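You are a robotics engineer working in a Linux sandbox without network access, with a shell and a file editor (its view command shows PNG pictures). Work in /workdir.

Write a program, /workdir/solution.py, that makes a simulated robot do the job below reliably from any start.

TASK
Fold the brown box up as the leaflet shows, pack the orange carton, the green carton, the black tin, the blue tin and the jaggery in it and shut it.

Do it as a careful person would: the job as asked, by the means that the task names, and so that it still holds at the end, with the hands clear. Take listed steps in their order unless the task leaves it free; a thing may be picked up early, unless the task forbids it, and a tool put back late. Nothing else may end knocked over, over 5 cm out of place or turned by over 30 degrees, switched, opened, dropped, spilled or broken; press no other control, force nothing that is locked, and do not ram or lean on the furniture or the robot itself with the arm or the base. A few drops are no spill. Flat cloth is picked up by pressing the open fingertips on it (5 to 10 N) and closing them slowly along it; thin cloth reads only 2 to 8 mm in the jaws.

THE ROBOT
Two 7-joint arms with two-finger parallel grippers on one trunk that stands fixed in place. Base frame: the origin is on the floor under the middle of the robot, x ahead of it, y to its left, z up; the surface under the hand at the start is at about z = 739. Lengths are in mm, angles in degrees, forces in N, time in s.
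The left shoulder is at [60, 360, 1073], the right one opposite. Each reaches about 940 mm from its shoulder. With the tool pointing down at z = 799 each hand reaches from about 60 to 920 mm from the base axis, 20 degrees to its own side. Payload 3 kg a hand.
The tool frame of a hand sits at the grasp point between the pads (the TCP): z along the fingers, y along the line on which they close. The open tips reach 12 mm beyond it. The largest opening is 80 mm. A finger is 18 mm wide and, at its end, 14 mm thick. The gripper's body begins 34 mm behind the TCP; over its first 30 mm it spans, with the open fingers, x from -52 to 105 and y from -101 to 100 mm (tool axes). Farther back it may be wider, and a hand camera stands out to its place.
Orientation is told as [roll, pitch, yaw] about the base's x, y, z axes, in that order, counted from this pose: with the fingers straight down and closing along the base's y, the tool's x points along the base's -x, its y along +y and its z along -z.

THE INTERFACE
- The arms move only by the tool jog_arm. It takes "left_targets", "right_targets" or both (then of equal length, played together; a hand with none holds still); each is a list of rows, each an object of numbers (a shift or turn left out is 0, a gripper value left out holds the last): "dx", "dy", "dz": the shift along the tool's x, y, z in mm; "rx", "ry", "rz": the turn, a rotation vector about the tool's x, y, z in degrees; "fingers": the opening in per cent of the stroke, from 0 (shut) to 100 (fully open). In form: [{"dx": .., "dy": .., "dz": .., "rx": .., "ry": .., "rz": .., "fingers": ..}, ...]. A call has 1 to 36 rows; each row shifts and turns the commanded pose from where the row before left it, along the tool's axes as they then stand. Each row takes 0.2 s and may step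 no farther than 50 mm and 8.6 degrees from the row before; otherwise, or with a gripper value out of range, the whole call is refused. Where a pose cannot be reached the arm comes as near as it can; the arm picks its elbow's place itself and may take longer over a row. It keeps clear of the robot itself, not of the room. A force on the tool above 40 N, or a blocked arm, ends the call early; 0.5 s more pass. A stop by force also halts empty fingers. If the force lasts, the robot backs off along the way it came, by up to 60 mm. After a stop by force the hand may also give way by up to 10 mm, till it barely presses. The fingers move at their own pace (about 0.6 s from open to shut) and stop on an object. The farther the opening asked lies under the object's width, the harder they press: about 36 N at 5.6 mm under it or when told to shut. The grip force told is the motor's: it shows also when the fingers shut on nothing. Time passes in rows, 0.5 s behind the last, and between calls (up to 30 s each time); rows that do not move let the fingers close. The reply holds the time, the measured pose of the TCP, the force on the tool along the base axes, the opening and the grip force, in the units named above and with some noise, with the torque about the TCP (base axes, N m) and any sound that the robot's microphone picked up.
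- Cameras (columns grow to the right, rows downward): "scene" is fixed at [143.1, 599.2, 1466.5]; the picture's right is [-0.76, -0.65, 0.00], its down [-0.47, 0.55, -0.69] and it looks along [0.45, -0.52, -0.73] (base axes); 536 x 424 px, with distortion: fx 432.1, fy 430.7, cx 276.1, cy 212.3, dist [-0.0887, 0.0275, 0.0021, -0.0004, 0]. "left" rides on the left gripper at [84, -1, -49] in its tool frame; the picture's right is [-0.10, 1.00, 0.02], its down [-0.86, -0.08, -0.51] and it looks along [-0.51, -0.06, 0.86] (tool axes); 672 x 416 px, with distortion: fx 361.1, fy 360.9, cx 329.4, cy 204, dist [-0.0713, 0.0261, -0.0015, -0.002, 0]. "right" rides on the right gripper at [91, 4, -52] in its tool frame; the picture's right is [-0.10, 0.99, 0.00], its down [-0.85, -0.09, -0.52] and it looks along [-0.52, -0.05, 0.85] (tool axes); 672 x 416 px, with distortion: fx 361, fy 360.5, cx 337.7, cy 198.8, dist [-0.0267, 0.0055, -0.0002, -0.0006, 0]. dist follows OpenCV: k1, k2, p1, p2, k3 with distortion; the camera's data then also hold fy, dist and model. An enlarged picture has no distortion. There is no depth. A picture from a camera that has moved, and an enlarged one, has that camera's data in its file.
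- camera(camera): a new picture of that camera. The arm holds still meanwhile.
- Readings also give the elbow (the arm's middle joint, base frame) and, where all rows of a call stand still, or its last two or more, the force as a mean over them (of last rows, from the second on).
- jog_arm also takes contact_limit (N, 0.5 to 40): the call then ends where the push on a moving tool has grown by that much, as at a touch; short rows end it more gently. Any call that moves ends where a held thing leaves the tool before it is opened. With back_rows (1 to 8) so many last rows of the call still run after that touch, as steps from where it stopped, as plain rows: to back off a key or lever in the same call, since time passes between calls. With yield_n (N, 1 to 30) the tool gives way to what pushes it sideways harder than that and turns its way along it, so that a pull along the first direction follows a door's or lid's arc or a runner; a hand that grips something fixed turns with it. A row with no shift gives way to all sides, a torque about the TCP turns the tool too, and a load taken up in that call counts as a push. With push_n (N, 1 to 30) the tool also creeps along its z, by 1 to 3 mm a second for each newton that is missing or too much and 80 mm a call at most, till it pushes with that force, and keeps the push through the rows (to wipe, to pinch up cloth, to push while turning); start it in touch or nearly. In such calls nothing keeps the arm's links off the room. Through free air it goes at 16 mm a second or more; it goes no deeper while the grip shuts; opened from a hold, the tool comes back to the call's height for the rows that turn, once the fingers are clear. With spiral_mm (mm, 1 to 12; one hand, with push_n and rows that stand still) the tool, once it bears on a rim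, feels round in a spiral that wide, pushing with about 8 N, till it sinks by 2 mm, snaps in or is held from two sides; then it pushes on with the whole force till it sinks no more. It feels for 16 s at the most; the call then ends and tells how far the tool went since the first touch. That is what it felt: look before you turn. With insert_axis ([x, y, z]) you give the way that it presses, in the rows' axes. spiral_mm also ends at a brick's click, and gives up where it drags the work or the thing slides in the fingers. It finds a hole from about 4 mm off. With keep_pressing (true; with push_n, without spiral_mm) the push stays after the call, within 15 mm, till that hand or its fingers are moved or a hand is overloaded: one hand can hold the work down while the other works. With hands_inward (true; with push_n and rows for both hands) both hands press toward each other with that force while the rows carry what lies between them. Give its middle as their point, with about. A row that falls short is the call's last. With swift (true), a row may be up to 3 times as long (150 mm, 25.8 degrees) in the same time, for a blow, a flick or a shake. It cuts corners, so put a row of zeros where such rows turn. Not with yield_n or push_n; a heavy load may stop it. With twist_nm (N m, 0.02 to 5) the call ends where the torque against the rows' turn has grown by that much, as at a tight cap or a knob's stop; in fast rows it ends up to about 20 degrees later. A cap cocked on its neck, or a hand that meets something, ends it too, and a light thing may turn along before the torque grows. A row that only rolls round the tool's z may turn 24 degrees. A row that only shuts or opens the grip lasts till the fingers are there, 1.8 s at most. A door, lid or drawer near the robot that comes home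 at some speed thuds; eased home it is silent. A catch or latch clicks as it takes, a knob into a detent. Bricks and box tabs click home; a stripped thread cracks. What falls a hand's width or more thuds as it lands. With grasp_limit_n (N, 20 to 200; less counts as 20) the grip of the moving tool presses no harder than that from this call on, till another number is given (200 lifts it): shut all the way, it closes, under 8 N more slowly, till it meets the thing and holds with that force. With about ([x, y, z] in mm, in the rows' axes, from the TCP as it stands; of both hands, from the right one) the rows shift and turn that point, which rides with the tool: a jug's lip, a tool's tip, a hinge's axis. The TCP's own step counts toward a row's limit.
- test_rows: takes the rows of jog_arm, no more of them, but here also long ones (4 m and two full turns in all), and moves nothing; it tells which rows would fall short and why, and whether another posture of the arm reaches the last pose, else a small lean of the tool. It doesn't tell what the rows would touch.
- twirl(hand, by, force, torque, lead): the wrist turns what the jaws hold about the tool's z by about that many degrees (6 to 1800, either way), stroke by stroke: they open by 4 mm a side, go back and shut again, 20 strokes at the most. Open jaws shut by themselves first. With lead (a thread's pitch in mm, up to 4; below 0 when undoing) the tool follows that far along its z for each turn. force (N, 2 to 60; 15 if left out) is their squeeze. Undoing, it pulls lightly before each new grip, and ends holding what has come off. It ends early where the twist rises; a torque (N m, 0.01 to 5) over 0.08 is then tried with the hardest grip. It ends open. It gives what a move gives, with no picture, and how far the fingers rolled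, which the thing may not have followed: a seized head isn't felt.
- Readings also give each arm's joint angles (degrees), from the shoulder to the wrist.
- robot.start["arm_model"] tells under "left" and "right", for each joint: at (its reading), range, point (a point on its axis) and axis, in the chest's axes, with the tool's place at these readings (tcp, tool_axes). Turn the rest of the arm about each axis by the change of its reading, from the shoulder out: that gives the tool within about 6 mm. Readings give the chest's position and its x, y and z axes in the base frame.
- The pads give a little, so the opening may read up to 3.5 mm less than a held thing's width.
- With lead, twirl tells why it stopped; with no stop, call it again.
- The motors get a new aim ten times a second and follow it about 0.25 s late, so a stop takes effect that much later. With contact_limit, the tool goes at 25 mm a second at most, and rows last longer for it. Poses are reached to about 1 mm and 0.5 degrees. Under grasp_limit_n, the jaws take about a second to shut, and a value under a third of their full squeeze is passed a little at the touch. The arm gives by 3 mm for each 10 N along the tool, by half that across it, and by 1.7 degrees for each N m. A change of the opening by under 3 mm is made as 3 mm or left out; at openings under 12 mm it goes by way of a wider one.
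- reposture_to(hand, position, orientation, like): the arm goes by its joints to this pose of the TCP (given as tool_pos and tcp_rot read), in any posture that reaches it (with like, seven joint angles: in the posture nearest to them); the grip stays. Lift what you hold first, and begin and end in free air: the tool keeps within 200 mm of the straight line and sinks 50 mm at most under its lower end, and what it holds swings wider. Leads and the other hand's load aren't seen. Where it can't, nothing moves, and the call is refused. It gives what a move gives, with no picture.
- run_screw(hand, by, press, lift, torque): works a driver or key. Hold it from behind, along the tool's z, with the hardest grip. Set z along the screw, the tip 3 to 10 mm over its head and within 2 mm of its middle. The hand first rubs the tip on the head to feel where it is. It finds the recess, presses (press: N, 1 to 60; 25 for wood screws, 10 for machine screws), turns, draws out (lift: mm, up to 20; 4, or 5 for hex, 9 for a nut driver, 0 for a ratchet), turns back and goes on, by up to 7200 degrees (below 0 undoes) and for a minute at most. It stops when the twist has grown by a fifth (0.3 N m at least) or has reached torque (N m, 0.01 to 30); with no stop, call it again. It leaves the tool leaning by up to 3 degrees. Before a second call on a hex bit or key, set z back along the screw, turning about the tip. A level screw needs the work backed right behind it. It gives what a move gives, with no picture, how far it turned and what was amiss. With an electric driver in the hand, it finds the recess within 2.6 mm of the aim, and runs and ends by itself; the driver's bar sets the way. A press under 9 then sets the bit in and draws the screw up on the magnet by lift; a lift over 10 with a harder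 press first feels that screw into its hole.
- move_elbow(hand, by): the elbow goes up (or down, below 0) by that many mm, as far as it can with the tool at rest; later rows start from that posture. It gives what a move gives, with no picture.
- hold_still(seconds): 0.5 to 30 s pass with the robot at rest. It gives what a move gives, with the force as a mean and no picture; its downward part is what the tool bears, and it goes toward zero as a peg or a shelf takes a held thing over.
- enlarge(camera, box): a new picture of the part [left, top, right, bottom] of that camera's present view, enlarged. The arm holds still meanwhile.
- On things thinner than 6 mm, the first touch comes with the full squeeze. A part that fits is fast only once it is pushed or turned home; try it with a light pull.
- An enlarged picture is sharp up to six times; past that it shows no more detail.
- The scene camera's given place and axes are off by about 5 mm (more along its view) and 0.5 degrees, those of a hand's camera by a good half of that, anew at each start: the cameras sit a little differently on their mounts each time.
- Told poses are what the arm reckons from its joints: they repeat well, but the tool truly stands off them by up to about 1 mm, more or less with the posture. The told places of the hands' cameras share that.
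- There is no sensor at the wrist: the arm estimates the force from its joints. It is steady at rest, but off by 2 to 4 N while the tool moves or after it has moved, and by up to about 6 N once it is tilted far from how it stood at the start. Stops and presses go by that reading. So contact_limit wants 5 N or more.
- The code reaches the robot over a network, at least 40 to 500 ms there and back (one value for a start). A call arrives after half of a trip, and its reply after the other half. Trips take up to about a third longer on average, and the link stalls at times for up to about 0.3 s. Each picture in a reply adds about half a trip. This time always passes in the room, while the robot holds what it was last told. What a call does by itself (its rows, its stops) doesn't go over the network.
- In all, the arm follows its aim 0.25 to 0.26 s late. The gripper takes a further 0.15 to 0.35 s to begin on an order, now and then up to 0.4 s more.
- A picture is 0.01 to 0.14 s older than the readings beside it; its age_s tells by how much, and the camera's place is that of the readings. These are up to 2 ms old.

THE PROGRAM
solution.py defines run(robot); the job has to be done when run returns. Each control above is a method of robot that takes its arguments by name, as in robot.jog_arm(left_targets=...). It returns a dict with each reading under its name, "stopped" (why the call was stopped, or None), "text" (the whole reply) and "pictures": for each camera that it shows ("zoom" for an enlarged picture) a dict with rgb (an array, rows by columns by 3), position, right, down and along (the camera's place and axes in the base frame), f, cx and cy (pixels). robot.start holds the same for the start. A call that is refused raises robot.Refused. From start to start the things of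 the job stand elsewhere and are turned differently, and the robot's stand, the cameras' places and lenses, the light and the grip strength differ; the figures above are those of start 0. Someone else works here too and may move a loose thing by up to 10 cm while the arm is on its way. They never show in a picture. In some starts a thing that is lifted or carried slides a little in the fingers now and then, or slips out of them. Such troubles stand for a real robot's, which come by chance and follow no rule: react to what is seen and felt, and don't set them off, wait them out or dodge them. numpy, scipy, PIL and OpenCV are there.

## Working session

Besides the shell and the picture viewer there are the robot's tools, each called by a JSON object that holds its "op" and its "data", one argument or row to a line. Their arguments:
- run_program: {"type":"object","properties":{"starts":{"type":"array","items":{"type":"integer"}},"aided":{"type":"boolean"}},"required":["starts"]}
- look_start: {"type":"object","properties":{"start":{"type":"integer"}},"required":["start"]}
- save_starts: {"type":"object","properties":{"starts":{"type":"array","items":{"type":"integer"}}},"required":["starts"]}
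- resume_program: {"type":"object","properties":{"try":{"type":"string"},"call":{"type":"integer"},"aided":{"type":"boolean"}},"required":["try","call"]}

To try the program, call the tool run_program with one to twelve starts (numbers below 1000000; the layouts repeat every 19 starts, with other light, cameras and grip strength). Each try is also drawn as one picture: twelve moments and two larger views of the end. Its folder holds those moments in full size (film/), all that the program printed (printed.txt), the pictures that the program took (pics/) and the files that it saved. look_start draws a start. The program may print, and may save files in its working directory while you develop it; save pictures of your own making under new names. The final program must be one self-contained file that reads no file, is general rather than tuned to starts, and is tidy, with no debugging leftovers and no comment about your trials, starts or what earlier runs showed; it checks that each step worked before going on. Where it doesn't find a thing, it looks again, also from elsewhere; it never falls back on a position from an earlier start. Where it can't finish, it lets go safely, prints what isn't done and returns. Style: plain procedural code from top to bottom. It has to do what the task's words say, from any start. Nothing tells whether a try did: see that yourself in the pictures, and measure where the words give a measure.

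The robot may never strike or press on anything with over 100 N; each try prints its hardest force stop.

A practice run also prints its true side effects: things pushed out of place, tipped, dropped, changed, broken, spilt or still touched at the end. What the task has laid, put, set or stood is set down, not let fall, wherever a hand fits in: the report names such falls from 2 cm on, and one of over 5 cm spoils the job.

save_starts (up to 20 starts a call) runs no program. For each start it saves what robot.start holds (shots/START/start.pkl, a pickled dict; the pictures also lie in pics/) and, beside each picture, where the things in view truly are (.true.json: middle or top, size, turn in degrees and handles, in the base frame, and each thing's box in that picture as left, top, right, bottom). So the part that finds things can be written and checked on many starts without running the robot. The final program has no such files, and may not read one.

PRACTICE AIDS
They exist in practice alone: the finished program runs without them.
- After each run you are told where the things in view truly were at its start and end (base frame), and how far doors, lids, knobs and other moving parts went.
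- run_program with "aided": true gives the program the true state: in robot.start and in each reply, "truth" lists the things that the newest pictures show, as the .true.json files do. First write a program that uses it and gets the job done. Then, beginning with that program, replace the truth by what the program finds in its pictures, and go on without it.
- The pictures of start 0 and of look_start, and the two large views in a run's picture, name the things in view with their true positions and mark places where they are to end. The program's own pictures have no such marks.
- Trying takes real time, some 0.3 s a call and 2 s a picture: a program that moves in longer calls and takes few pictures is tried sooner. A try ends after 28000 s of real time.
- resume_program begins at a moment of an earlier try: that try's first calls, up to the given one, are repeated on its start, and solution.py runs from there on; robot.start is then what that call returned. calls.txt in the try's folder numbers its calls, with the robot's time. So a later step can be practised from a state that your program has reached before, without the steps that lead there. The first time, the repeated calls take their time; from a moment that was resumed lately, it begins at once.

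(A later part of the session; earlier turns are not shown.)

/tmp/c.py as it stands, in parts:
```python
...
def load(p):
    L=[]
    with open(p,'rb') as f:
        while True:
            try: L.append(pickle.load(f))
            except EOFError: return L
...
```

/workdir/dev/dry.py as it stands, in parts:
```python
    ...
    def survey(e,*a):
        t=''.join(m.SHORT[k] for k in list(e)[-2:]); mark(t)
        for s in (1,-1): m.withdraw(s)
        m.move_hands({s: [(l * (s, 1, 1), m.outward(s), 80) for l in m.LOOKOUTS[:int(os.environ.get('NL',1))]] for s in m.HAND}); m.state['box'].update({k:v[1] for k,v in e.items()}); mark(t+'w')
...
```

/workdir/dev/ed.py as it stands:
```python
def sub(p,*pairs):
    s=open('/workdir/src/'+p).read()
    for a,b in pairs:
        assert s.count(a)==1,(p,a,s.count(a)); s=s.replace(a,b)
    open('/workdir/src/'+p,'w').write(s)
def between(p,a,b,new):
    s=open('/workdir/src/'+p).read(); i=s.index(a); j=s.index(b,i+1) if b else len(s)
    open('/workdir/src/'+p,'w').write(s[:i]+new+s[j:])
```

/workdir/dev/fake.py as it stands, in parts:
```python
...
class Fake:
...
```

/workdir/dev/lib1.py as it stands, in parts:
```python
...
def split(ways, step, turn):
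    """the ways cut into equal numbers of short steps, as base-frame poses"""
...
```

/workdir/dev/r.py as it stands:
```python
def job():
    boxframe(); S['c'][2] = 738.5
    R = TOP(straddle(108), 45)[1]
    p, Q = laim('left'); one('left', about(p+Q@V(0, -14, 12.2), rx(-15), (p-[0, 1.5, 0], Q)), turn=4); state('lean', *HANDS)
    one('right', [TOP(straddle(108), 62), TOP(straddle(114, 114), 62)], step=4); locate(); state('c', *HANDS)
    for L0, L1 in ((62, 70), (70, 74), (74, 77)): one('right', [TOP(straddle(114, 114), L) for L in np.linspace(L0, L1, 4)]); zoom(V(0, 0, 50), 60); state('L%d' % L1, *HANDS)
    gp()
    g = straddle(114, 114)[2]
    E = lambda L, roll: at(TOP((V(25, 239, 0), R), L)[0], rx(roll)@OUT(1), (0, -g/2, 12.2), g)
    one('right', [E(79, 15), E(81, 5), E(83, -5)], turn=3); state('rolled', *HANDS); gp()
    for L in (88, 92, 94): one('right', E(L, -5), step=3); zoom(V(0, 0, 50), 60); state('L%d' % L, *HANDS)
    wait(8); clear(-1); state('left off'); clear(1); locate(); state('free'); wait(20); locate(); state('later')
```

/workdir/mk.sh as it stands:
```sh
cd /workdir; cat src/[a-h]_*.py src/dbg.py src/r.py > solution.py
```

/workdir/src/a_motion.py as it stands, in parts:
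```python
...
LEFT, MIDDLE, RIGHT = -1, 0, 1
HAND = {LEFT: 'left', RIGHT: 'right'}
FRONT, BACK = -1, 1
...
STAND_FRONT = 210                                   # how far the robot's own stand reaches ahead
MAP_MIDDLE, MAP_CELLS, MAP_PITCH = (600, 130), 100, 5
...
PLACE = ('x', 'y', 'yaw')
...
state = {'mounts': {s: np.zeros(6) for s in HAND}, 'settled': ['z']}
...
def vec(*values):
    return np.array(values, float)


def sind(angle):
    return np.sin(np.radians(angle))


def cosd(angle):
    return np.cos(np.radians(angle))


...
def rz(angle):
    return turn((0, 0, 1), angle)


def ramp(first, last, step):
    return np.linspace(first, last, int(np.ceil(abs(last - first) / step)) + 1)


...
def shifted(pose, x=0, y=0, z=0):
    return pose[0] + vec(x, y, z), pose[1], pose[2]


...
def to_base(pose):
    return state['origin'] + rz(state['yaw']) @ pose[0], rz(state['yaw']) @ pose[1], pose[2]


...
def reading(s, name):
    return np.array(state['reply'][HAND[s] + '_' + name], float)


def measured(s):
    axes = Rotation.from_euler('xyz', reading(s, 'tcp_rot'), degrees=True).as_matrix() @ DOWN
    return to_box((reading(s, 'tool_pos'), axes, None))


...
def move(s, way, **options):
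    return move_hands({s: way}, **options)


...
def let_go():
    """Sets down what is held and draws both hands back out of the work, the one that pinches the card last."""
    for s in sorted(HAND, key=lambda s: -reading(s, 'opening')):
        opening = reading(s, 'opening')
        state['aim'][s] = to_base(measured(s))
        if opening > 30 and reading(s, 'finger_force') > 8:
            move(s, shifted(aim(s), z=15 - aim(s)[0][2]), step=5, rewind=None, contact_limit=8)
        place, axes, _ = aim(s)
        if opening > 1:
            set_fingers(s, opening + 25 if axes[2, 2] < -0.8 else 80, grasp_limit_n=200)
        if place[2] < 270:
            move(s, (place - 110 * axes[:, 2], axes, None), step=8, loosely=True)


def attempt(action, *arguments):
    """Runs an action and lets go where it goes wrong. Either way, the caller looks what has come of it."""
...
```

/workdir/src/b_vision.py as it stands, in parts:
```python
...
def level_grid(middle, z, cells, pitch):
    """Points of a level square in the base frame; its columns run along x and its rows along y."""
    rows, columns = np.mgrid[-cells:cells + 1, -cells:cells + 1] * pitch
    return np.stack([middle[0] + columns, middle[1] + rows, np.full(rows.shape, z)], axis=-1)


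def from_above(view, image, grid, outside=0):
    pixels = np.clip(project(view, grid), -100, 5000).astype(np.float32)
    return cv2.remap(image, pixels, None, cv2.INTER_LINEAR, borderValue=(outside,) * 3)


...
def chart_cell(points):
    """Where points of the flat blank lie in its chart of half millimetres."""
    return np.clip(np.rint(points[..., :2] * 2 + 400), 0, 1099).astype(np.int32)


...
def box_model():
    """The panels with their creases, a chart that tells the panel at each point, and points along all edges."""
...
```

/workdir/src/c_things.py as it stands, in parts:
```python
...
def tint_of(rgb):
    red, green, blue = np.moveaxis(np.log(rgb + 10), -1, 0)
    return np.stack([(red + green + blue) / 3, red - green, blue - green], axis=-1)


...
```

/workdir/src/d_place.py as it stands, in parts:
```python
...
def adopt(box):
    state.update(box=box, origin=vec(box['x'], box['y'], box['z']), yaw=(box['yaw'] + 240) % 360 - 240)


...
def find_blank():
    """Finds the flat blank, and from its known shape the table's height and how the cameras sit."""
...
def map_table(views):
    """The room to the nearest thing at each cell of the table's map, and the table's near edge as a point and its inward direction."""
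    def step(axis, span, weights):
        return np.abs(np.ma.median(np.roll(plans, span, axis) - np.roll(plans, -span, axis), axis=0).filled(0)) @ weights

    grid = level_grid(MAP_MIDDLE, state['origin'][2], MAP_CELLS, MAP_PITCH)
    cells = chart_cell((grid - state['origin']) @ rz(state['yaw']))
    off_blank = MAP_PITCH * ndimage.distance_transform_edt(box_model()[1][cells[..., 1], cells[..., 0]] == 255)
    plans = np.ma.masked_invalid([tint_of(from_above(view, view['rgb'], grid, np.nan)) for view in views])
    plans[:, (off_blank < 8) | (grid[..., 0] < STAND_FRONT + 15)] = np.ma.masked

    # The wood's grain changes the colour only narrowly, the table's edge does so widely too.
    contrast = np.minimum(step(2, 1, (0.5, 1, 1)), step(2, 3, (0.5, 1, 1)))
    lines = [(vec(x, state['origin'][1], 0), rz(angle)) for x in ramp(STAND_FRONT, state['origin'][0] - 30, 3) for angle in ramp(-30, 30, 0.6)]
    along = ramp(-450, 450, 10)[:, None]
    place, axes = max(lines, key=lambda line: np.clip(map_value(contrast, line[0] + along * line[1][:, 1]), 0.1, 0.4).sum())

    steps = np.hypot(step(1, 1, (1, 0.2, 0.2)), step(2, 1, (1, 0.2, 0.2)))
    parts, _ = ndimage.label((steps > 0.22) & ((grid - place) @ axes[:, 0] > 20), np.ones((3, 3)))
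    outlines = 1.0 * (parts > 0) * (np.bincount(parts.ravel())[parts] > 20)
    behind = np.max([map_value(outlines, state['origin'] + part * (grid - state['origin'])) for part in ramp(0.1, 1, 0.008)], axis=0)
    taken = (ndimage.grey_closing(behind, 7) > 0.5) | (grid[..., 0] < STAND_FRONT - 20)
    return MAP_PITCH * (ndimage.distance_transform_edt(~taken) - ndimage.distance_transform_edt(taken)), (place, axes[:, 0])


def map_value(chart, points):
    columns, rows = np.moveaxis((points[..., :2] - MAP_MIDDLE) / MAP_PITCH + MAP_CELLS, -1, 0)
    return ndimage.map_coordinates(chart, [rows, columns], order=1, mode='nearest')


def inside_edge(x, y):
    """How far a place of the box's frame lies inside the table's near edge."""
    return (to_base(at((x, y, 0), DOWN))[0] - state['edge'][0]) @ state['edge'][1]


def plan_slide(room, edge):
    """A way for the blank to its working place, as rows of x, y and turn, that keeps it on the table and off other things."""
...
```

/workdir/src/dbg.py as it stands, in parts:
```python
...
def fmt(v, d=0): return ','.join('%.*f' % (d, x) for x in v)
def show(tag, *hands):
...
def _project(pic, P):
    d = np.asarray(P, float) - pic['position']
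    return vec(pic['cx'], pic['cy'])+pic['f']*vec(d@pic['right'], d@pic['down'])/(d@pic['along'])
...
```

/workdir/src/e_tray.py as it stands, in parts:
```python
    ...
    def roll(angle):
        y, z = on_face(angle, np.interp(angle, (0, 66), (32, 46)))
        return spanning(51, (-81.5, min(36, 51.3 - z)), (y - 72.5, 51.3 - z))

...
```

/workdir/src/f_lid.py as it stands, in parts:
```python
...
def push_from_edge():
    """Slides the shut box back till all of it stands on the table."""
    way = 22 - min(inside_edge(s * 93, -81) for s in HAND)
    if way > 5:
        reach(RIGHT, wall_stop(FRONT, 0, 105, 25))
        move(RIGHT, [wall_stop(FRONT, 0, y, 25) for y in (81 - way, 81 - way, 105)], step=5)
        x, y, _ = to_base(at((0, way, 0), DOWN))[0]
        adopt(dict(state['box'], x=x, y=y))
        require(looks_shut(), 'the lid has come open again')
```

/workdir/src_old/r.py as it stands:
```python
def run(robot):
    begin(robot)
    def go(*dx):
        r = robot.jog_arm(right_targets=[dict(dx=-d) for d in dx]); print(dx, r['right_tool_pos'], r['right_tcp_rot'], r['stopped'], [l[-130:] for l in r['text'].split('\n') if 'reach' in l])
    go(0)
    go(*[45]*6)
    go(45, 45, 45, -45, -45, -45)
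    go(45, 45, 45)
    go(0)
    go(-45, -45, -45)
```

```bash
cd /workdir && python - <<'E'
import sys; sys.path.insert(0,'/workdir/dev')
from vt import *
out=[]
for f,places in (('136',((535,174,-78),(547,138,-76))),('167',((547,138,-76),(556,101,-76)))):
    p=vis0.load('runs/113_start165/pics/%s_zoom.png'%f); im=p['rgb'][:,:,::-1].astype(np.uint8).copy()
    for (x,y,a),c in zip(places,((0,255,0),(0,0,255))):
        for P in m.box_model()[4]@m.rz(a).T+(x,y,734):
            u,v=m._project({k:np.array(p[k]) for k in ('position','right','down','along','f','cx','cy')},P); cv2.circle(im,(int(u),int(v)),1,c,-1)
    out.append(im)
cv2.imwrite('/tmp/m.png',np.hstack(out))
E
grep -n "def tint_of" -A8 src/b_vision.py src/c_things.py; grep -n "def from_above" -A14 src/*.py; grep -n "def level_grid" -A6 src/*.py;  grep -n "def look_from" -A8 src/b*.py; grep -n "def as_view" -A16 src/b*.py
```

```text
src/c_things.py:3:def tint_of(rgb):
src/c_things.py-4-    red, green, blue = np.moveaxis(np.log(rgb + 10), -1, 0)
src/c_things.py-5-    return np.stack([(red + green + blue) / 3, red - green, blue - green], axis=-1)
src/c_things.py-6-
src/c_things.py-7-
src/c_things.py-8-def silhouette(thing, view, z):
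src/c_things.py-9-    """A thing's outline as a camera sees it against the level z: points from the thing's middle, and their directions."""
src/c_things.py-10-    if thing['round']:
src/c_things.py-11-        normals = np.array([rz(angle)[:, 0] for angle in range(0, 360, 10)])
src/b_vision.py:74:def from_above(view, image, grid, outside=0):
src/b_vision.py-75-    pixels = np.clip(project(view, grid), -100, 5000).astype(np.float32)
src/b_vision.py-76-    return cv2.remap(image, pixels, None, cv2.INTER_LINEAR, borderValue=(outside,) * 3)
src/b_vision.py-77-
src/b_vision.py-78-
src/b_vision.py-79-def certainty(ridge):
src/b_vision.py-80-    return ridge ** 2 / (ridge ** 2 + FAINT_EDGE ** 2)
src/b_vision.py-81-
src/b_vision.py-82-
src/b_vision.py-83-def line_scores(maps, offsets, tangents, rim):
src/b_vision.py-84-    """For each cell of ridge maps, less a rim, how well an outline matches that is laid about that cell."""
src/b_vision.py-85-    size = len(maps[0]) - 2 * rim
src/b_vision.py-86-    score = np.zeros((size, size), np.float32)
src/b_vision.py-87-    for (column, row, _), direction in zip(np.rint(offsets).astype(int) + rim, direction_of(tangents)):
src/b_vision.py-88-        score += maps[direction, row:row + size, column:column + size]
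src/b_vision.py:68:def level_grid(middle, z, cells, pitch):
src/b_vision.py-69-    """Points of a level square in the base frame; its columns run along x and its rows along y."""
src/b_vision.py-70-    rows, columns = np.mgrid[-cells:cells + 1, -cells:cells + 1] * pitch
src/b_vision.py-71-    return np.stack([middle[0] + columns, middle[1] + rows, np.full(rows.shape, z)], axis=-1)
src/b_vision.py-72-
src/b_vision.py-73-
src/b_vision.py-74-def from_above(view, image, grid, outside=0):
39:def look_from(poses, **options):
40-    move_hands(poses, **options)
41-    return [as_view(s, call('camera', camera=HAND[s])['pictures'][HAND[s]]) for s in poses]
42-
43-
44-def camera_pose(view):
45-    """The camera's place and axes, corrected for how it truly sits on its mount."""
46-    error = state['mounts'][view['hand']]
47-    axes = np.array([view['right'], view['down'], view['along']], float).T
25:def as_view(s, picture):
26-    """A hand camera's picture with its edges marked, and with the hand's own fingers blanked out."""
27-    view = dict(picture, hand=s, rgb=np.full(np.shape(picture['rgb']), np.nan, np.float32))
28-    view['rgb'][1:-1, 1:-1] = picture['rgb'][1:-1, 1:-1]
29-    place, axes, _ = to_base(measured(s))
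30-    for k in (-1, 1):
31-        finger = [(x, k * (reading(s, 'opening') / 2 + y), z) for x in (-11, 11) for y, z in ((-3, 14), (18, 14), (-3, -25), (34, -25))]
32-        cv2.fillConvexPoly(view['rgb'], cv2.convexHull(project(view, place + finger @ axes.T).astype(np.int32)), (np.nan,) * 3)
33-    view['energy'] = edge_energy(view['rgb'])
34-    view['ridges'] = ridges(view['energy'], 1.8, 4)
35-    view['rgb'] = cv2.GaussianBlur(view['rgb'], (9, 9), 0.8)
36-    return view
37-
38-
39-def look_from(poses, **options):
40-    move_hands(poses, **options)
41-    return [as_view(s, call('camera', camera=HAND[s])['pictures'][HAND[s]]) for s in poses]
```

View /tmp/m.png

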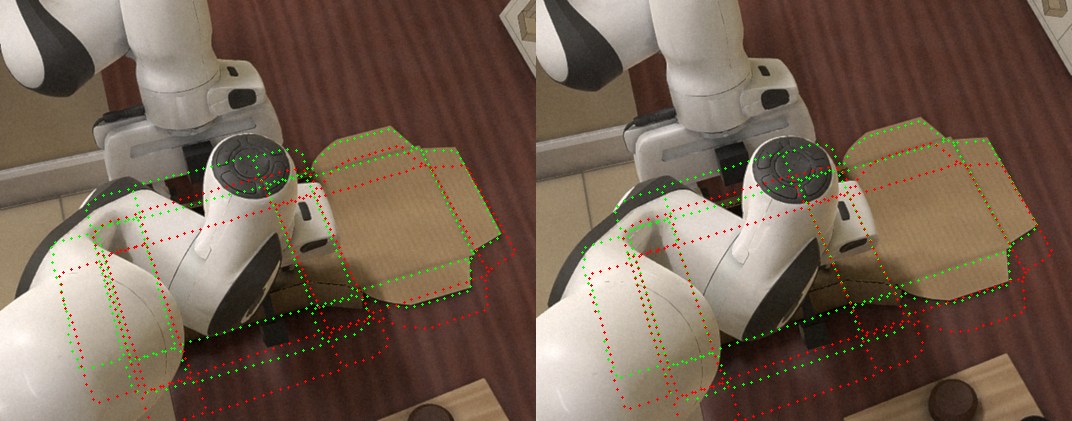

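```bash
cd /workdir/dev && python - <<'E'
from ed import *
sub('a_motion.py',('''the one that pinches the card last."""
    for s in sorted(HAND, key=lambda s: -reading(s, 'opening')):''','''the one that holds the card down or pinches it last."""
    for s in sorted(HAND, key=lambda s: (1 < reading(s, 'opening') < 8, -measured(s)[0][2])):'''))
E
cd /workdir; cat src/[a-h]_*.py > /tmp/b/clean.py; mkdir -p /tmp/ed; cat > dev/edata.py <<'E'
import sys,glob,os,pickle,warnings; sys.path[:0]=['/tmp/b','/workdir/dev']; warnings.simplefilter('ignore')
from fake import *
import clean as m, vis0
from multiprocessing import Pool
def one(d):
    st=int(d.split('start')[1]); o='/tmp/ed/%d.pkl'%st
    if os.path.exists(o): return
    fs=[f for f in sorted(glob.glob(d+'/pics/*.png'),key=lambda f:int(f.split('/')[-1].split('_')[0])) if '/000_' not in f][:6]
    f=Fake((500,150,740),0); f.check=lambda: 0; f.camera=lambda camera: {'text':'','pictures':{camera:vis0.load(fs.pop(0))}}
    m.state.update(robot=f,reply=f.start,clicks=0); m.adopt(dict(x=520,y=150,z=739,yaw=0)); m.state['aim']={s:m.to_base(m.measured(s)) for s in m.HAND}
    m.touch_blank=lambda: m.state['box']['z']
    try: V=m.find_blank()
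    except Exception as e: return print(st,'no',e)
    pickle.dump((m.state['box'],m.state['mounts'],[dict({k:v[k] for k in v if k not in('energy','ridges')},rgb=v['rgb'].astype(np.float16)) for v in V]),open(o,'wb'))
if __name__=='__main__':
    D={}
    for d in sorted(glob.glob('/workdir/runs/*_start*')):
        if all(os.path.exists(d+'/pics/'+n+'.png') for n in ('000_scene','002_left','003_right','006_left','007_right','010_left','011_right')): D[d.split('start')[1]]=d
    print(len(D))
    with Pool(os.cpu_count()) as p: p.map(one,list(D.values()),1)
E
nproc; time OMP_NUM_THREADS=1 OPENBLAS_NUM_THREADS=1 timeout 560 python dev/edata.py; ls /tmp/ed | wc -l
```

```text
2
82
82
real	4m50.992s
user	9m14.149s
sys	0m7.824s
```

```bash
cd /workdir && cat > dev/etest.py <<'E'
import sys,glob,os,pickle,warnings; sys.path[:0]=['/tmp/b','/workdir/dev']; warnings.simplefilter('ignore')
from clean import *
import clean as m
np.set_printoptions(precision=2,suppress=True,linewidth=200)
ST=sorted((int(f.split('/')[-1][:-4]) for f in glob.glob('/tmp/ed/[0-9]*.pkl')),key=lambda s:(s%19,s))
def views_of(st):
    box,state['mounts'],V=pickle.load(open('/tmp/ed/%d.pkl'%st,'rb')); adopt(box)
    return [dict(v,rgb=v['rgb'].astype(np.float32)) for v in V]
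@functools.cache
def plans_of(st):
    views=views_of(st)
    grid = level_grid(MAP_MIDDLE, state['origin'][2], MAP_CELLS, MAP_PITCH)
    cells = chart_cell((grid - state['origin']) @ rz(state['yaw']))
    off_blank = MAP_PITCH * ndimage.distance_transform_edt(box_model()[1][cells[..., 1], cells[..., 0]] == 255)
    plans = np.ma.masked_invalid([tint_of(from_above(view, view['rgb'], grid, np.nan)) for view in views])
    plans[:, (off_blank < 8) | (grid[..., 0] < STAND_FRONT + 15)] = np.ma.masked
    o=state['origin'].copy()
    L=np.array([(x,a) for x in ramp(STAND_FRONT,o[0]-30,3) for a in ramp(-30,30,.6)]); t=ramp(-450,450,10)
    P=np.stack([L[:,:1]-t*sind(L[:,1:]),o[1]+t*cosd(L[:,1:])],-1).astype(np.float32)
    return plans,L,P
def diffs(plans,span): return np.roll(plans,span,2)-np.roll(plans,-span,2)
def old(plans):
    s=lambda k: np.abs(np.ma.median(diffs(plans,k),axis=0).filled(0))@(0.5,1,1)
    return np.clip(np.minimum(s(1),s(3)),.1,.4)
def scores(f,st):
    plans,L,P=plans_of(st); px=((P-MAP_MIDDLE)/MAP_PITCH+MAP_CELLS).astype(np.float32)
    return cv2.remap(f(plans).astype(np.float32),px,None,cv2.INTER_LINEAR,borderMode=cv2.BORDER_REPLICATE).mean(1),L
if __name__=='__main__':
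    last=-1
    for st in ST:
        S,L=scores(old,st)
        if st%19!=last: print('\nL%d'%(st%19),end=' '); last=st%19
        print('%d:%.0f/%.0f'%(st,*L[S.argmax()]),end=' ')
E
python dev/etest.py; python - <<'E'
import sys; sys.path.insert(0,'/workdir/dev')
from etest import *
rows=[]
for st in (127,146):
    V=views_of(st); g=level_grid(MAP_MIDDLE,state['origin'][2],166,3)
    rows.append(np.hstack([np.nan_to_num(from_above(v,v['rgb'],g,np.nan))[::-1,20:230,::-1].astype(np.uint8) for v in V]))
cv2.imwrite('/tmp/m.png',np.vstack(rows))
E
```

```text
L0 0:332/1 76:330/1 95:329/1 114:331/1 
L1 58:339/-8 77:339/-8 96:336/-8 115:339/-8 
L2 59:336/-6 78:335/-6 97:336/-6 116:339/-6 
L3 60:270/-5 79:270/-5 98:270/-5 117:270/-5 
L4 4:294/-2 61:297/-2 80:294/-2 99:294/-2 118:294/-2 
L5 5:267/11 62:270/11 81:270/11 100:270/11 119:270/11 138:270/11 
L6 63:281/12 82:282/12 101:282/12 120:282/12 
L7 64:424/-14 83:426/-13 102:427/-14 121:423/-14 140:426/-14 159:426/-14 
L8 65:371/-3 84:371/-4 103:371/-3 122:371/-3 141:371/-4 
L9 9:249/7 85:249/7 104:249/7 123:249/7 
L10 67:237/2 86:237/2 105:237/1 124:237/2 143:467/30 
L11 68:278/2 87:281/2 106:281/2 125:282/3 
L12 69:267/8 88:267/8 107:270/7 
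L13 13:431/9 89:429/10 108:432/8 127:526/17 146:537/16 165:428/10 
L14 71:281/10 90:281/10 109:282/10 128:281/10 
L15 72:261/-9 91:261/-8 110:261/-9 
L16 73:306/0 92:305/0 111:305/0 
L17 17:419/8 74:448/-8 93:416/8 112:446/-8 131:449/-8 
L18 75:249/10 94:249/10 113:249/10 
```

View /tmp/m.png

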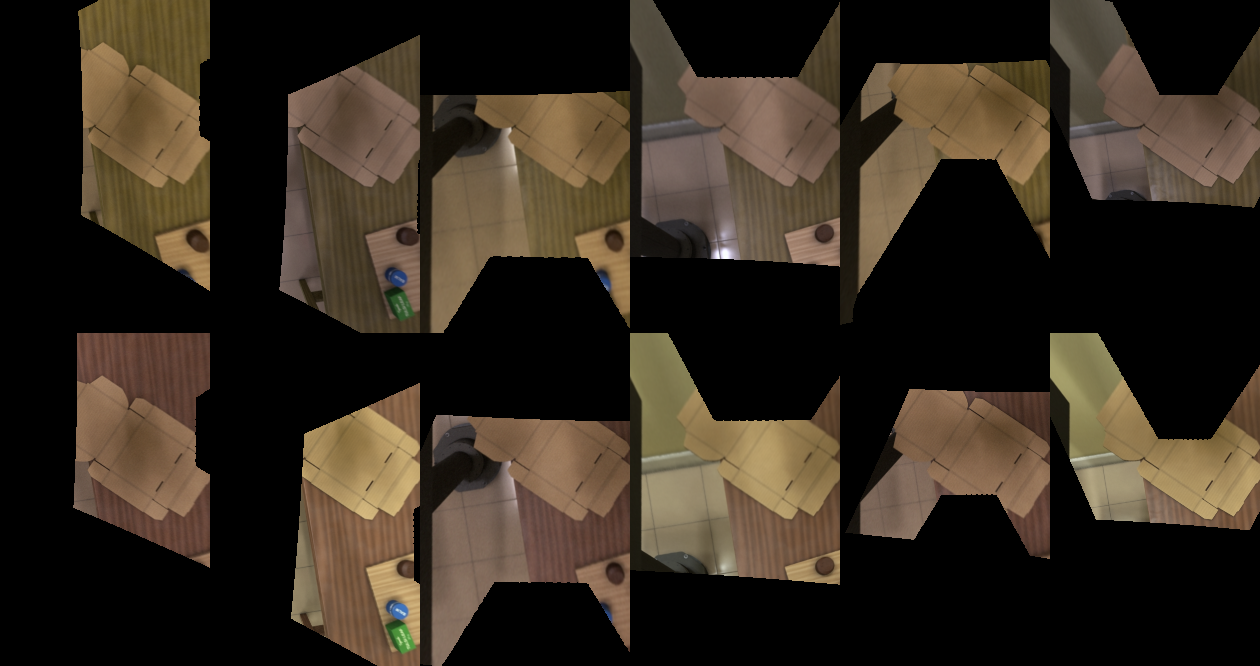

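```bash
cd /workdir && python - <<'E'
import sys; sys.path.insert(0,'/workdir/dev')
from etest import *
rows=[]
for st,E in ((93,((416,8),(448,-8))),(143,((237,2),(467,30)))):
    V=views_of(st); g=level_grid(MAP_MIDDLE,state['origin'][2],166,3); r=[]
    for v in V:
        im=np.nan_to_num(from_above(v,v['rgb'],g,np.nan))[:,:,::-1].astype(np.uint8)
        for (x,a),c in zip(E,((0,255,0),(0,0,255))): im[(np.abs((g-(x,state['origin'][1],0))@rz(a)[:,0])<1.5)&(np.arange(333)[:,None]%12<3)]=c
        r.append(im[::-1,20:230])
    rows.append(np.hstack(r))
cv2.imwrite('/tmp/m.png',np.vstack(rows))
E
```

```text
(no output)
```

View /tmp/m.png

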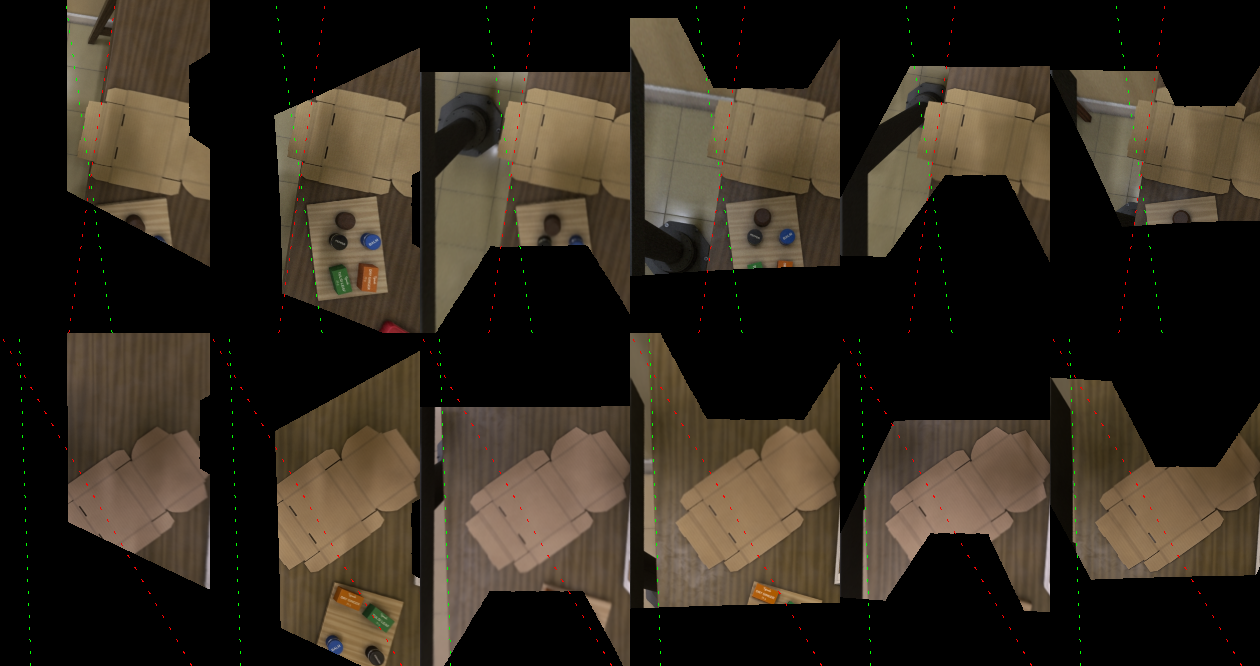

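```bash
cd /workdir && cat > dev/evar.py <<'E'
import sys; sys.path.insert(0,'/workdir/dev')
from etest import *
import etest
T={}
for st in ST:
    S,L=scores(old,st); T.setdefault(st%19,[]).append(L[S.argmax()])
T={k:np.median(v,axis=0) for k,v in T.items()}; T[17]=vec(448,-8); T[13]=vec(430,9.5)
def rate(name,f):
    R=[]
    for st in ST:
        S,L=scores(f,st); S=S-f.__dict__.get('base',0); d=np.abs(L-T[st%19]); near=(d[:,0]<=9)&(d[:,1]<=2); far=(d[:,0]>25)|(d[:,1]>6)
        R.append((round(float(S[far].max()/max(S[near].max(),1e-4)),2),st))
    R.sort(reverse=True); print(name,'wrong',sum(r>1 for r,_ in R),'med',R[41][0],R[:7])
def unlike(plans,w):
    table=np.ma.median(plans[:,:,MAP_CELLS-20:].reshape(len(plans),-1,3),axis=1)
    return (np.abs(plans-table[:,None,None])*w).sum(-1)
def signed(w,lo,hi,wide=3):
    def f(plans):
        u=unlike(plans,w); s=lambda k: np.ma.median(diffs(u,k),axis=0).filled(0)
        return np.clip(np.minimum(s(1),s(wide)),lo,hi)-max(lo,0)
    return f
if __name__=='__main__':
    old.base=.1; rate('old',old)
    for w in ((.5,1,1),(.25,1,1)):
        for lo,hi in ((.1,.4),(.05,.25),(.03,.15),(0,.15),(-.15,.15)):
            rate((w,lo,hi),signed(w,lo,hi))
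E
python dev/evar.py
```

```text
old wrong 5 med 0.37 [(1.68, 127), (1.38, 143), (1.11, 146), (1.03, 17), (1.02, 93), (0.94, 108), (0.79, 74)]
((0.5, 1, 1), 0.1, 0.4) wrong 3 med 0.35 [(157.96, 105), (24.24, 86), (4.2, 143), (0.97, 67), (0.93, 81), (0.8, 17), (0.69, 93)]
((0.5, 1, 1), 0.05, 0.25) wrong 3 med 0.34 [(118.32, 105), (3.59, 86), (1.18, 143), (0.75, 81), (0.61, 108), (0.58, 119), (0.55, 67)]
((0.5, 1, 1), 0.03, 0.15) wrong 2 med 0.38 [(82.01, 105), (1.67, 86), (0.7, 143), (0.68, 81), (0.61, 67), (0.59, 108), (0.57, 146)]
((0.5, 1, 1), 0, 0.15) wrong 2 med 0.41 [(9.21, 105), (1.17, 86), (0.92, 143), (0.8, 81), (0.79, 67), (0.67, 108), (0.66, 146)]
((0.5, 1, 1), -0.15, 0.15) wrong 2 med 0.35 [(85.16, 105), (77.4, 86), (0.85, 67), (0.66, 124), (0.63, 108), (0.63, 81), (0.58, 143)]
((0.25, 1, 1), 0.1, 0.4) wrong 12 med 0.41 [(157.59, 105), (128.62, 86), (8.09, 143), (2.96, 81), (1.9, 62), (1.56, 17), (1.54, 93)]
((0.25, 1, 1), 0.05, 0.25) wrong 3 med 0.35 [(115.75, 105), (10.35, 86), (2.91, 143), (0.71, 81), (0.67, 62), (0.66, 108), (0.66, 67)]
((0.25, 1, 1), 0.03, 0.15) wrong 3 med 0.36 [(74.85, 105), (3.02, 86), (1.67, 143), (0.61, 108), (0.61, 62), (0.58, 119), (0.58, 67)]
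((0.25, 1, 1), 0, 0.15) wrong 3 med 0.41 [(8.53, 105), (1.32, 86), (1.1, 143), (0.74, 67), (0.72, 81), (0.7, 62), (0.66, 108)]
((0.25, 1, 1), -0.15, 0.15) wrong 2 med 0.35 [(65.24, 105), (47.49, 86), (0.92, 143), (0.83, 67), (0.78, 124), (0.61, 108), (0.6, 146)]
```

```bash
cd /workdir && cat > dev/evar2.py <<'E'
import sys; sys.path.insert(0,'/workdir/dev')
from evar import *
def contrast(plans):
    s=lambda k: np.abs(np.ma.median(diffs(plans,k),axis=0).filled(0))@(0.5,1,1)
    return np.minimum(s(1),s(3))
def colour(th):
    return lambda plans: (unlike(plans,(.5,1,1)).max(axis=0).filled(1)<th)
def grain(th):
    def g(plans):
        d=diffs(plans[...,0],1); d=np.ma.clip(d,-.03,.03); n=(~d.mask).sum(0); d=d.filled(0)
        cross=(d.sum(0)**2-(d**2).sum(0))/np.maximum(n-1,1)
        return ndimage.uniform_filter(cross,(15,5))>th*ndimage.uniform_filter((d**2).sum(0),(15,5))+1e-6
    return g
def combo(tab,lo,hi,lam,cells):
    def f(plans):
        c=(np.clip(contrast(plans),lo,hi)-lo)/(hi-lo); C=np.clip((np.cumsum(tab(plans),axis=1)-3)/cells,0,1)
        return c*(1-.5*C)-lam*C
    return f
for n,tab in (('col.12',colour(.12)),('col.2',colour(.2)),('gr.5',grain(.5)),('gr.7',grain(.7))):
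    for lo,hi,lam in ((.1,.4,0),(.1,.4,.1),(.06,.2,.1),(.06,.2,.25)): rate((n,lo,hi,lam),combo(tab,lo,hi,lam,5))
E
python dev/evar2.py
```

```text
('col.12', 0.1, 0.4, 0) wrong 1 med 0.34 [(1.45, 127), (0.91, 93), (0.9, 17), (0.89, 108), (0.8, 143), (0.76, 146), (0.74, 119)]
('col.12', 0.1, 0.4, 0.1) wrong 1 med 0.33 [(1.34, 127), (0.88, 93), (0.88, 17), (0.82, 108), (0.74, 119), (0.71, 62), (0.66, 146)]
('col.12', 0.06, 0.2, 0.1) wrong 0 med 0.38 [(0.65, 119), (0.65, 17), (0.61, 108), (0.6, 74), (0.59, 131), (0.59, 13), (0.57, 146)]
('col.12', 0.06, 0.2, 0.25) wrong 0 med 0.38 [(0.65, 119), (0.63, 17), (0.6, 108), (0.57, 131), (0.56, 81), (0.56, 74), (0.56, 13)]
('col.2', 0.1, 0.4, 0) wrong 1 med 0.33 [(1.05, 127), (0.91, 93), (0.86, 17), (0.73, 143), (0.7, 119), (0.67, 62), (0.61, 108)]
('col.2', 0.1, 0.4, 0.1) wrong 0 med 0.32 [(0.9, 93), (0.83, 17), (0.79, 127), (0.68, 119), (0.62, 62), (0.57, 108), (0.55, 5)]
('col.2', 0.06, 0.2, 0.1) wrong 0 med 0.36 [(0.63, 17), (0.61, 119), (0.59, 131), (0.59, 108), (0.59, 74), (0.57, 93), (0.56, 13)]
('col.2', 0.06, 0.2, 0.25) wrong 0 med 0.36 [(0.6, 119), (0.6, 17), (0.57, 131), (0.56, 108), (0.55, 93), (0.55, 74), (0.53, 5)]
('gr.5', 0.1, 0.4, 0) wrong 0 med 0.34 [(1.0, 127), (0.96, 143), (0.93, 146), (0.84, 17), (0.76, 93), (0.71, 74), (0.62, 116)]
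('gr.5', 0.1, 0.4, 0.1) wrong 0 med 0.31 [(0.8, 17), (0.7, 93), (0.68, 74), (0.55, 108), (0.55, 81), (0.55, 13), (0.53, 127)]
('gr.5', 0.06, 0.2, 0.1) wrong 0 med 0.35 [(0.71, 74), (0.65, 17), (0.61, 131), (0.6, 108), (0.59, 13), (0.57, 146), (0.55, 5)]
('gr.5', 0.06, 0.2, 0.25) wrong 0 med 0.35 [(0.64, 74), (0.59, 13), (0.58, 131), (0.57, 108), (0.57, 17), (0.56, 5), (0.54, 62)]
('gr.7', 0.1, 0.4, 0) wrong 3 med 0.35 [(1.12, 127), (1.03, 17), (1.02, 143), (0.96, 93), (0.91, 146), (0.75, 74), (0.62, 159)]
('gr.7', 0.1, 0.4, 0.1) wrong 1 med 0.32 [(1.03, 17), (0.95, 93), (0.75, 74), (0.6, 108), (0.59, 159), (0.58, 146), (0.57, 13)]
('gr.7', 0.06, 0.2, 0.1) wrong 0 med 0.36 [(0.7, 17), (0.68, 74), (0.62, 146), (0.61, 108), (0.61, 13), (0.6, 93), (0.59, 131)]
('gr.7', 0.06, 0.2, 0.25) wrong 0 med 0.36 [(0.67, 17), (0.65, 74), (0.62, 146), (0.61, 108), (0.61, 13), (0.59, 93), (0.58, 131)]
```

```bash
cd /workdir/dev && python - <<'E'
from ed import *
sub('d_place.py',('''    contrast = np.minimum(step(2, 1, (0.5, 1, 1)), step(2, 3, (0.5, 1, 1)))
''','''    contrast = np.minimum(step(2, 1, (0.5, 1, 1)), step(2, 3, (0.5, 1, 1)))
    # An edge with wood between it and the robot belongs to a thing on the table.
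    wood = np.ma.median(plans[:, grid[..., 0] > state['origin'][0]], axis=1)
    wooden = (np.abs(plans - wood[:, None, None]) * (0.5, 1, 1)).sum(axis=-1).max(axis=0).filled(1) < 0.2
    brink = np.interp(contrast, (0.06, 0.2), (1, 3)) * np.interp(wooden.cumsum(axis=1), (3, 8), (2, 1))
'''),("np.clip(map_value(contrast, line[0] + along * line[1][:, 1]), 0.1, 0.4).sum())","map_value(brink, line[0] + along * line[1][:, 1]).sum())"))
sub('f_lid.py',("way = 22 - min(inside_edge(s * 93, -81) for s in HAND)","way = min(22 - min(inside_edge(s * 93, -81) for s in HAND), 60)"))
E
cd /workdir; cat src/[a-h]_*.py > /tmp/b/clean.py; cat > dev/efinal.py <<'E'
import sys; sys.path.insert(0,'/workdir/dev')
from etest import *
from multiprocessing import Pool
def go(st):
    V=views_of(st); room,e=map_table(V); w=plan_slide(room,e)[-1]
    return st,np.r_[e[0][0],np.degrees(np.arctan2(e[1][1],e[1][0])),w]
if __name__=='__main__':
    with Pool(2) as p: R=p.map(go,ST)
    for l in range(19):
        A=np.array([a for s,a in R if s%19==l]); print(l,len(A),np.median(A,axis=0).round(),'spread',np.ptp(A,axis=0).round())
E
OMP_NUM_THREADS=1 python dev/efinal.py; sed -n 90,100p runs/113_start146/calls.txt | tr '\n' ';'; cat dev/res.py
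```

```text
0 4 [331.   1. 473. 160. -76.] spread [2. 1. 0. 0. 0.]
1 4 [339.  -8. 479. 161. -76.] spread [3. 1. 0. 0. 0.]
2 4 [336.  -6. 478. 158. -75.] spread [0. 0. 0. 0. 0.]
3 4 [270.  -5. 472. 157. -77.] spread [0. 1. 5. 1. 0.]
4 5 [294.  -2. 465. 167. -74.] spread [3. 1. 5. 3. 1.]
5 6 [270.  11. 447. 215. -76.] spread [3. 1. 3. 3. 1.]
6 4 [282.  12. 481. 161. -75.] spread [3. 0. 0. 0. 0.]
7 6 [426. -14. 511. 196. -86.] spread [ 3.  0.  9. 11.  9.]
8 5 [371.  -3. 499. 160. -77.] spread [0. 1. 0. 0. 0.]
9 4 [249.   7. 436. 193. -75.] spread [0. 0. 2. 2. 1.]
10 5 [240.   1. 444. 158. -75.] spread [0. 1. 0. 0. 0.]
11 4 [281.   3. 473. 158. -76.] spread [4. 1. 1. 0. 0.]
12 3 [269.   7. 451. 198. -74.] spread [3. 1. 0. 0. 0.]
13 6 [430.   9. 532. 172. -78.] spread [5. 1. 2. 1. 0.]
14 4 [281.  10. 451. 189. -75.] spread [1. 0. 2. 3. 0.]
15 3 [261.  -8. 472. 156. -76.] spread [0. 1. 1. 0. 0.]
16 3 [302.  -1. 477. 158. -76.] spread [3. 1. 0. 0. 0.]
17 5 [449.  -8. 529. 207. -83.] spread [3. 1. 4. 3. 6.]
18 3 [249.  10. 446. 185. -74.] spread [3. 1. 4. 6. 1.]
90 206.6 s jog_arm;91 207.3 s jog_arm;92 207.4 s camera;93 207.6 s camera;94 210.3 s jog_arm;95 212.3 s jog_arm;96 214.5 s jog_arm;97 216.5 s jog_arm;98 218.6 s jog_arm;99 225.6 s jog_arm;100 225.7 s enlarge;"""python dev/res.py run start call  (body on stdin) -> src/r.py that resumes with the saved state"""
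import sys,pickle,numpy as np,os,textwrap
run,st,n=map(int,sys.argv[1:4]); S=None
with open('/workdir/runs/%03d_start%d/state.pkl'%(run,st),'rb') as f:
    while True:
        try: k,s=pickle.load(f)
        except EOFError: break
        if k<=n or S is None: S=s
r=lambda a: 'vec(%s)'%','.join('%.3f'%x for x in a)
open('/workdir/src/r.py','w').write('def run(robot):\n    begin(robot, box=%r, mounts={-1:%s,1:%s}, card=%s, edge=(%s,%s))\n    if state["box"].get("front wall",0)>84: state["box"].update(LOCKED); state["settled"] += LOCKED\n    try:\n%s\n    except RuntimeError as e: print("FAILED", str(e)[:90]); peek("stop", 1)\n'%({k:round(float(v),2) for k,v in S['box'].items()},r(S['mounts'][-1]),r(S['mounts'][1]),r(S['card']),*map(r,S.get('edge',((0,0,0),(1,0,0)))),textwrap.indent(sys.stdin.read(),' '*8)))
os.system('sh /workdir/mk.sh')
```

```bash
cd /workdir && python dev/res.py 113 146 93 <<'E'
for k in range(2):
    attempt(fold_side, RIGHT)
    survey({'right side': (60, 91, 120), 'right front ear': (-50, -28, 100), 'right back ear': (-50, -28, 100)}); print(fmt([state['box'][k] for k in PLACE + ('right side',)]))
E
```

```text
(no output)
```

{"op": "resume_program", "data": {
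  "try": "113_start146",
  "call": 93
}}

```text
start 146: the program ran to its end; ended at 295 s after 38 calls; force stops 0; side effects: none; picture: runs/114_start146/film.png
truly, at the start (base frame, mm): brown box middle [605.0, 253.0, 733.0], turned 56.0 degrees; orange carton middle [835.0, -233.0, 750.0], turned 84.0 degrees; brown box inside top [604.0, 254.0, 735.0], turned 56.0 degrees; green carton middle [713.0, -264.0, 750.0], turned 114.0 degrees; black tin middle [813.0, -123.0, 750.0], turned 73.0 degrees; blue tin middle [703.0, -188.0, 750.0], turned 149.0 degrees; jaggery middle [738.0, -74.0, 750.0], turned 44.0 degrees; brown box back wall middle [519.0, 311.0, 733.0], turned to -0.0 degrees (shut 90.0, open 0.0); brown box left side middle [540.0, 156.0, 733.0], turned to 0.0 degrees (shut 90.0, open 0.0); brown box left back ear middle [454.0, 214.0, 733.0], turned to 0.0 degrees (shut 90.0, open 0.0); brown box front wall middle [692.0, 194.0, 733.0], turned to -0.0 degrees (shut 90.0, open 0.0); brown box right side middle [670.0, 349.0, 733.0], turned to -0.0 degrees (shut 90.0, open 0.0); brown box left front ear middle [627.0, 97.0, 733.0], turned to -0.0 degrees (shut 90.0, open 0.0); brown box wall top middle [715.0, 179.0, 733.0], turned to -0.0 degrees (shut 90.0, open 0.0); brown box right back ear middle [584.0, 407.0, 733.0], turned to 0.0 degrees (shut 90.0, open 0.0); brown box lid middle [437.0, 366.0, 733.0], turned to -0.0 degrees (shut 90.0, open 0.0)
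truly, at the end (base frame, mm): brown box middle [564.0, 212.0, 733.0], turned -88.0 degrees; orange carton middle [835.0, -233.0, 750.0], turned 84.0 degrees; brown box inside top [566.0, 212.0, 735.0], turned -88.0 degrees; black tin middle [813.0, -123.0, 750.0], turned 73.0 degrees; blue tin middle [703.0, -188.0, 750.0], turned 149.0 degrees; jaggery middle [738.0, -74.0, 750.0], turned 44.0 degrees; brown box right back ear middle [668.0, 112.0, 759.0], turned to -28.5 degrees (shut 90.0, open 0.0); brown box right side middle [568.0, 121.0, 758.0], turned to 91.3 degrees (shut 90.0, open 0.0); brown box left side middle [559.0, 327.0, 741.0], turned to 16.8 degrees (shut 90.0, open 0.0); brown box left back ear middle [663.0, 331.0, 741.0], turned to 0.1 degrees (shut 90.0, open 0.0); brown box right front ear middle [467.0, 103.0, 759.0], turned to -28.5 degrees (shut 90.0, open 0.0); brown box left front ear middle [454.0, 323.0, 741.0], turned to 0.1 degrees (shut 90.0, open 0.0); brown box back wall middle [668.0, 216.0, 733.0], turned to -0.0 degrees (shut 90.0, open 0.0); brown box left lid wing middle [766.0, 326.0, 734.0], turned to 1.4 degrees (shut 90.0, open 0.0); brown box right lid wing middle [775.0, 114.0, 734.0], turned to 1.3 degrees (shut 90.0, open 0.0); brown box front wall middle [460.0, 208.0, 733.0], turned to 0.4 degrees (shut 90.0, open 0.0)
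truly, parts that move: brown box back wall turns from 90 (shut) to 0 (open) degrees: -0 at the start, -0.1 to 13.6 on the way, -0 at the end; brown box left side turns from 90 (shut) to 0 (open) degrees: 0 at the start, 0 to 42.4 on the way, 16.8 at the end; brown box left back ear turns from 90 (shut) to 0 (open) degrees: 0 at the start, -0.1 to 0.1 on the way, 0.1 at the end; brown box front wall turns from 90 (shut) to 0 (open) degrees: -0 at the start, -0 to 1.8 on the way, 0.4 at the end; brown box right side turns from 90 (shut) to 0 (open) degrees: -0 at the start, -0 to 153 on the way, 91.3 at the end; brown box left front ear turns from 90 (shut) to 0 (open) degrees: -0 at the start, -0 to 0.1 on the way, 0.1 at the end; brown box wall top turns from 90 (shut) to 0 (open) degrees: -0 at the start, -0 to -0 on the way, 0 at the end; brown box right back ear turns from 90 (shut) to 0 (open) degrees: 0 at the start, -53 to 0.1 on the way, -28.5 at the end
563,212,-88,89
563,212,-88,91
```

```bash
cd /workdir && python dev/res.py 113 146 93 <<'E'
real = wait
def broken(seconds):
    s = min(HAND, key=lambda s: measured(s)[0][2]); move(s, shifted(measured(s), z=0.2)); show('gave way', *HAND); raise RuntimeError('test')
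def look(w): survey(w); print(fmt([state['box'][k] for k in PLACE + tuple(w)]))
for s in (RIGHT, LEFT):
    for globals()['wait'] in (broken, real):
        attempt(fold_side, s)
        look({HAND[s] + ' side': (60, 91, 120), HAND[s] + ' front ear': (-50, -28, 100), HAND[s] + ' back ear': (-50, -28, 100)})
for globals()['wait'] in (broken, real):
    attempt(fold_ear, RIGHT, FRONT); look({'right side': (70, 84, 105), 'right front ear': (50, 92, 110)})
E
```

```text
(no output)
```

{"op": "resume_program", "data": {
  "try": "113_start146",
  "call": 93
}}

```text
start 146: the program ran to its end; ended at 462 s after 128 calls; force stops 0; side effects: none; picture: runs/115_start146/film.png
truly, at the start (base frame, mm): brown box middle [605.0, 253.0, 733.0], turned 56.0 degrees; orange carton middle [835.0, -233.0, 750.0], turned 84.0 degrees; brown box inside top [604.0, 254.0, 735.0], turned 56.0 degrees; green carton middle [713.0, -264.0, 750.0], turned 114.0 degrees; black tin middle [813.0, -123.0, 750.0], turned 73.0 degrees; blue tin middle [703.0, -188.0, 750.0], turned 149.0 degrees; jaggery middle [738.0, -74.0, 750.0], turned 44.0 degrees; brown box back wall middle [519.0, 311.0, 733.0], turned to -0.0 degrees (shut 90.0, open 0.0); brown box left side middle [540.0, 156.0, 733.0], turned to 0.0 degrees (shut 90.0, open 0.0); brown box left back ear middle [454.0, 214.0, 733.0], turned to 0.0 degrees (shut 90.0, open 0.0); brown box front wall middle [692.0, 194.0, 733.0], turned to -0.0 degrees (shut 90.0, open 0.0); brown box right side middle [670.0, 349.0, 733.0], turned to -0.0 degrees (shut 90.0, open 0.0); brown box left front ear middle [627.0, 97.0, 733.0], turned to -0.0 degrees (shut 90.0, open 0.0); brown box wall top middle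 [715.0, 179.0, 733.0], turned to -0.0 degrees (shut 90.0, open 0.0); brown box right back ear middle [584.0, 407.0, 733.0], turned to 0.0 degrees (shut 90.0, open 0.0); brown box lid middle [437.0, 366.0, 733.0], turned to -0.0 degrees (shut 90.0, open 0.0)
truly, at the end (base frame, mm): brown box middle [586.0, 179.0, 733.0], turned -82.0 degrees; orange carton middle [835.0, -233.0, 750.0], turned 84.0 degrees; brown box inside top [587.0, 179.0, 735.0], turned -82.0 degrees; green carton middle [713.0, -264.0, 750.0], turned 114.0 degrees; black tin middle [813.0, -123.0, 750.0], turned 73.0 degrees; blue tin middle [703.0, -188.0, 750.0], turned 149.0 degrees; jaggery middle [738.0, -74.0, 750.0], turned 44.0 degrees; brown box left back ear middle [670.0, 297.0, 759.0], turned to -31.5 degrees (shut 90.0, open 0.0); brown box left side middle [573.0, 269.0, 758.0], turned to 91.7 degrees (shut 90.0, open 0.0); brown box right side middle [598.0, 84.0, 758.0], turned to 81.1 degrees (shut 90.0, open 0.0); brown box right back ear middle [700.0, 86.0, 756.0], turned to -25.7 degrees (shut 90.0, open 0.0); brown box right front ear middle [519.0, 103.0, 763.0], turned to 88.8 degrees (shut 90.0, open 0.0); brown box left front ear middle [471.0, 270.0, 759.0], turned to -31.5 degrees (shut 90.0, open 0.0); brown box back wall middle [689.0, 193.0, 733.0], turned to -0.0 degrees (shut 90.0, open 0.0); brown box left lid wing middle [776.0, 312.0, 733.0], turned to -0.0 degrees (shut 90.0, open 0.0); brown box right lid wing middle [804.0, 102.0, 734.0], turned to 1.3 degrees (shut 90.0, open 0.0)
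truly, parts that move: brown box back wall turns from 90 (shut) to 0 (open) degrees: -0 at the start, -0.1 to -0 on the way, -0 at the end; brown box left side turns from 90 (shut) to 0 (open) degrees: 0 at the start, 0 to 154.7 on the way, 91.7 at the end; brown box left back ear turns from 90 (shut) to 0 (open) degrees: 0 at the start, -58.9 to 0.1 on the way, -31.5 at the end; brown box front wall turns from 90 (shut) to 0 (open) degrees: -0 at the start, -0 to 0.7 on the way, 0 at the end; brown box right side turns from 90 (shut) to 0 (open) degrees: -0 at the start, -0 to 152.1 on the way, 81.1 at the end; brown box left front ear turns from 90 (shut) to 0 (open) degrees: -0 at the start, -58.9 to 0.1 on the way, -31.5 at the end; brown box wall top turns from 90 (shut) to 0 (open) degrees: -0 at the start, -0 to -0 on the way, -0 at the end; brown box right back ear turns from 90 (shut) to 0 (open) degrees: 0 at the start, -49.9 to 0 on the way, -25.7 at the end
7 gave way: l(-40.5,0.0,17.3)F(-3,2,2)g74.7 r(70.4,1.5,31.7)F(7,-1,11)g60.0
  retry fold_side test
9 trouble: l(-40.5,0.0,17.3)F(-3,2,2)g74.7 r(70.4,1.5,31.7)F(7,-1,11)g60.0
564,218,-88,79,-12,-11
565,218,-88,90,-26,-26
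50 gave way: l(-70.6,0.2,30.6)F(-6,-4,19)g59.8 r(40.1,20.8,16.5)F(-0,-0,2)g75.0
  retry fold_side test
51 trouble: l(-70.6,0.2,30.6)F(-6,-4,19)g59.8 r(40.1,20.8,16.5)F(-0,-0,2)g75.0
568,195,-88,78,-13,-13
569,195,-88,91,-31,-32
93 gave way: l(-102.8,202.0,17.3)F(1,0,1)g74.8 r(57.8,-44.6,24.9)F(-1,-1,3)g0.0
  retry fold_ear test
94 trouble: l(-102.8,202.0,17.3)F(1,0,1)g74.8 r(57.8,-44.6,24.9)F(-1,-1,3)g0.0
584,179,-82,81,79
585,179,-82,81,87
```

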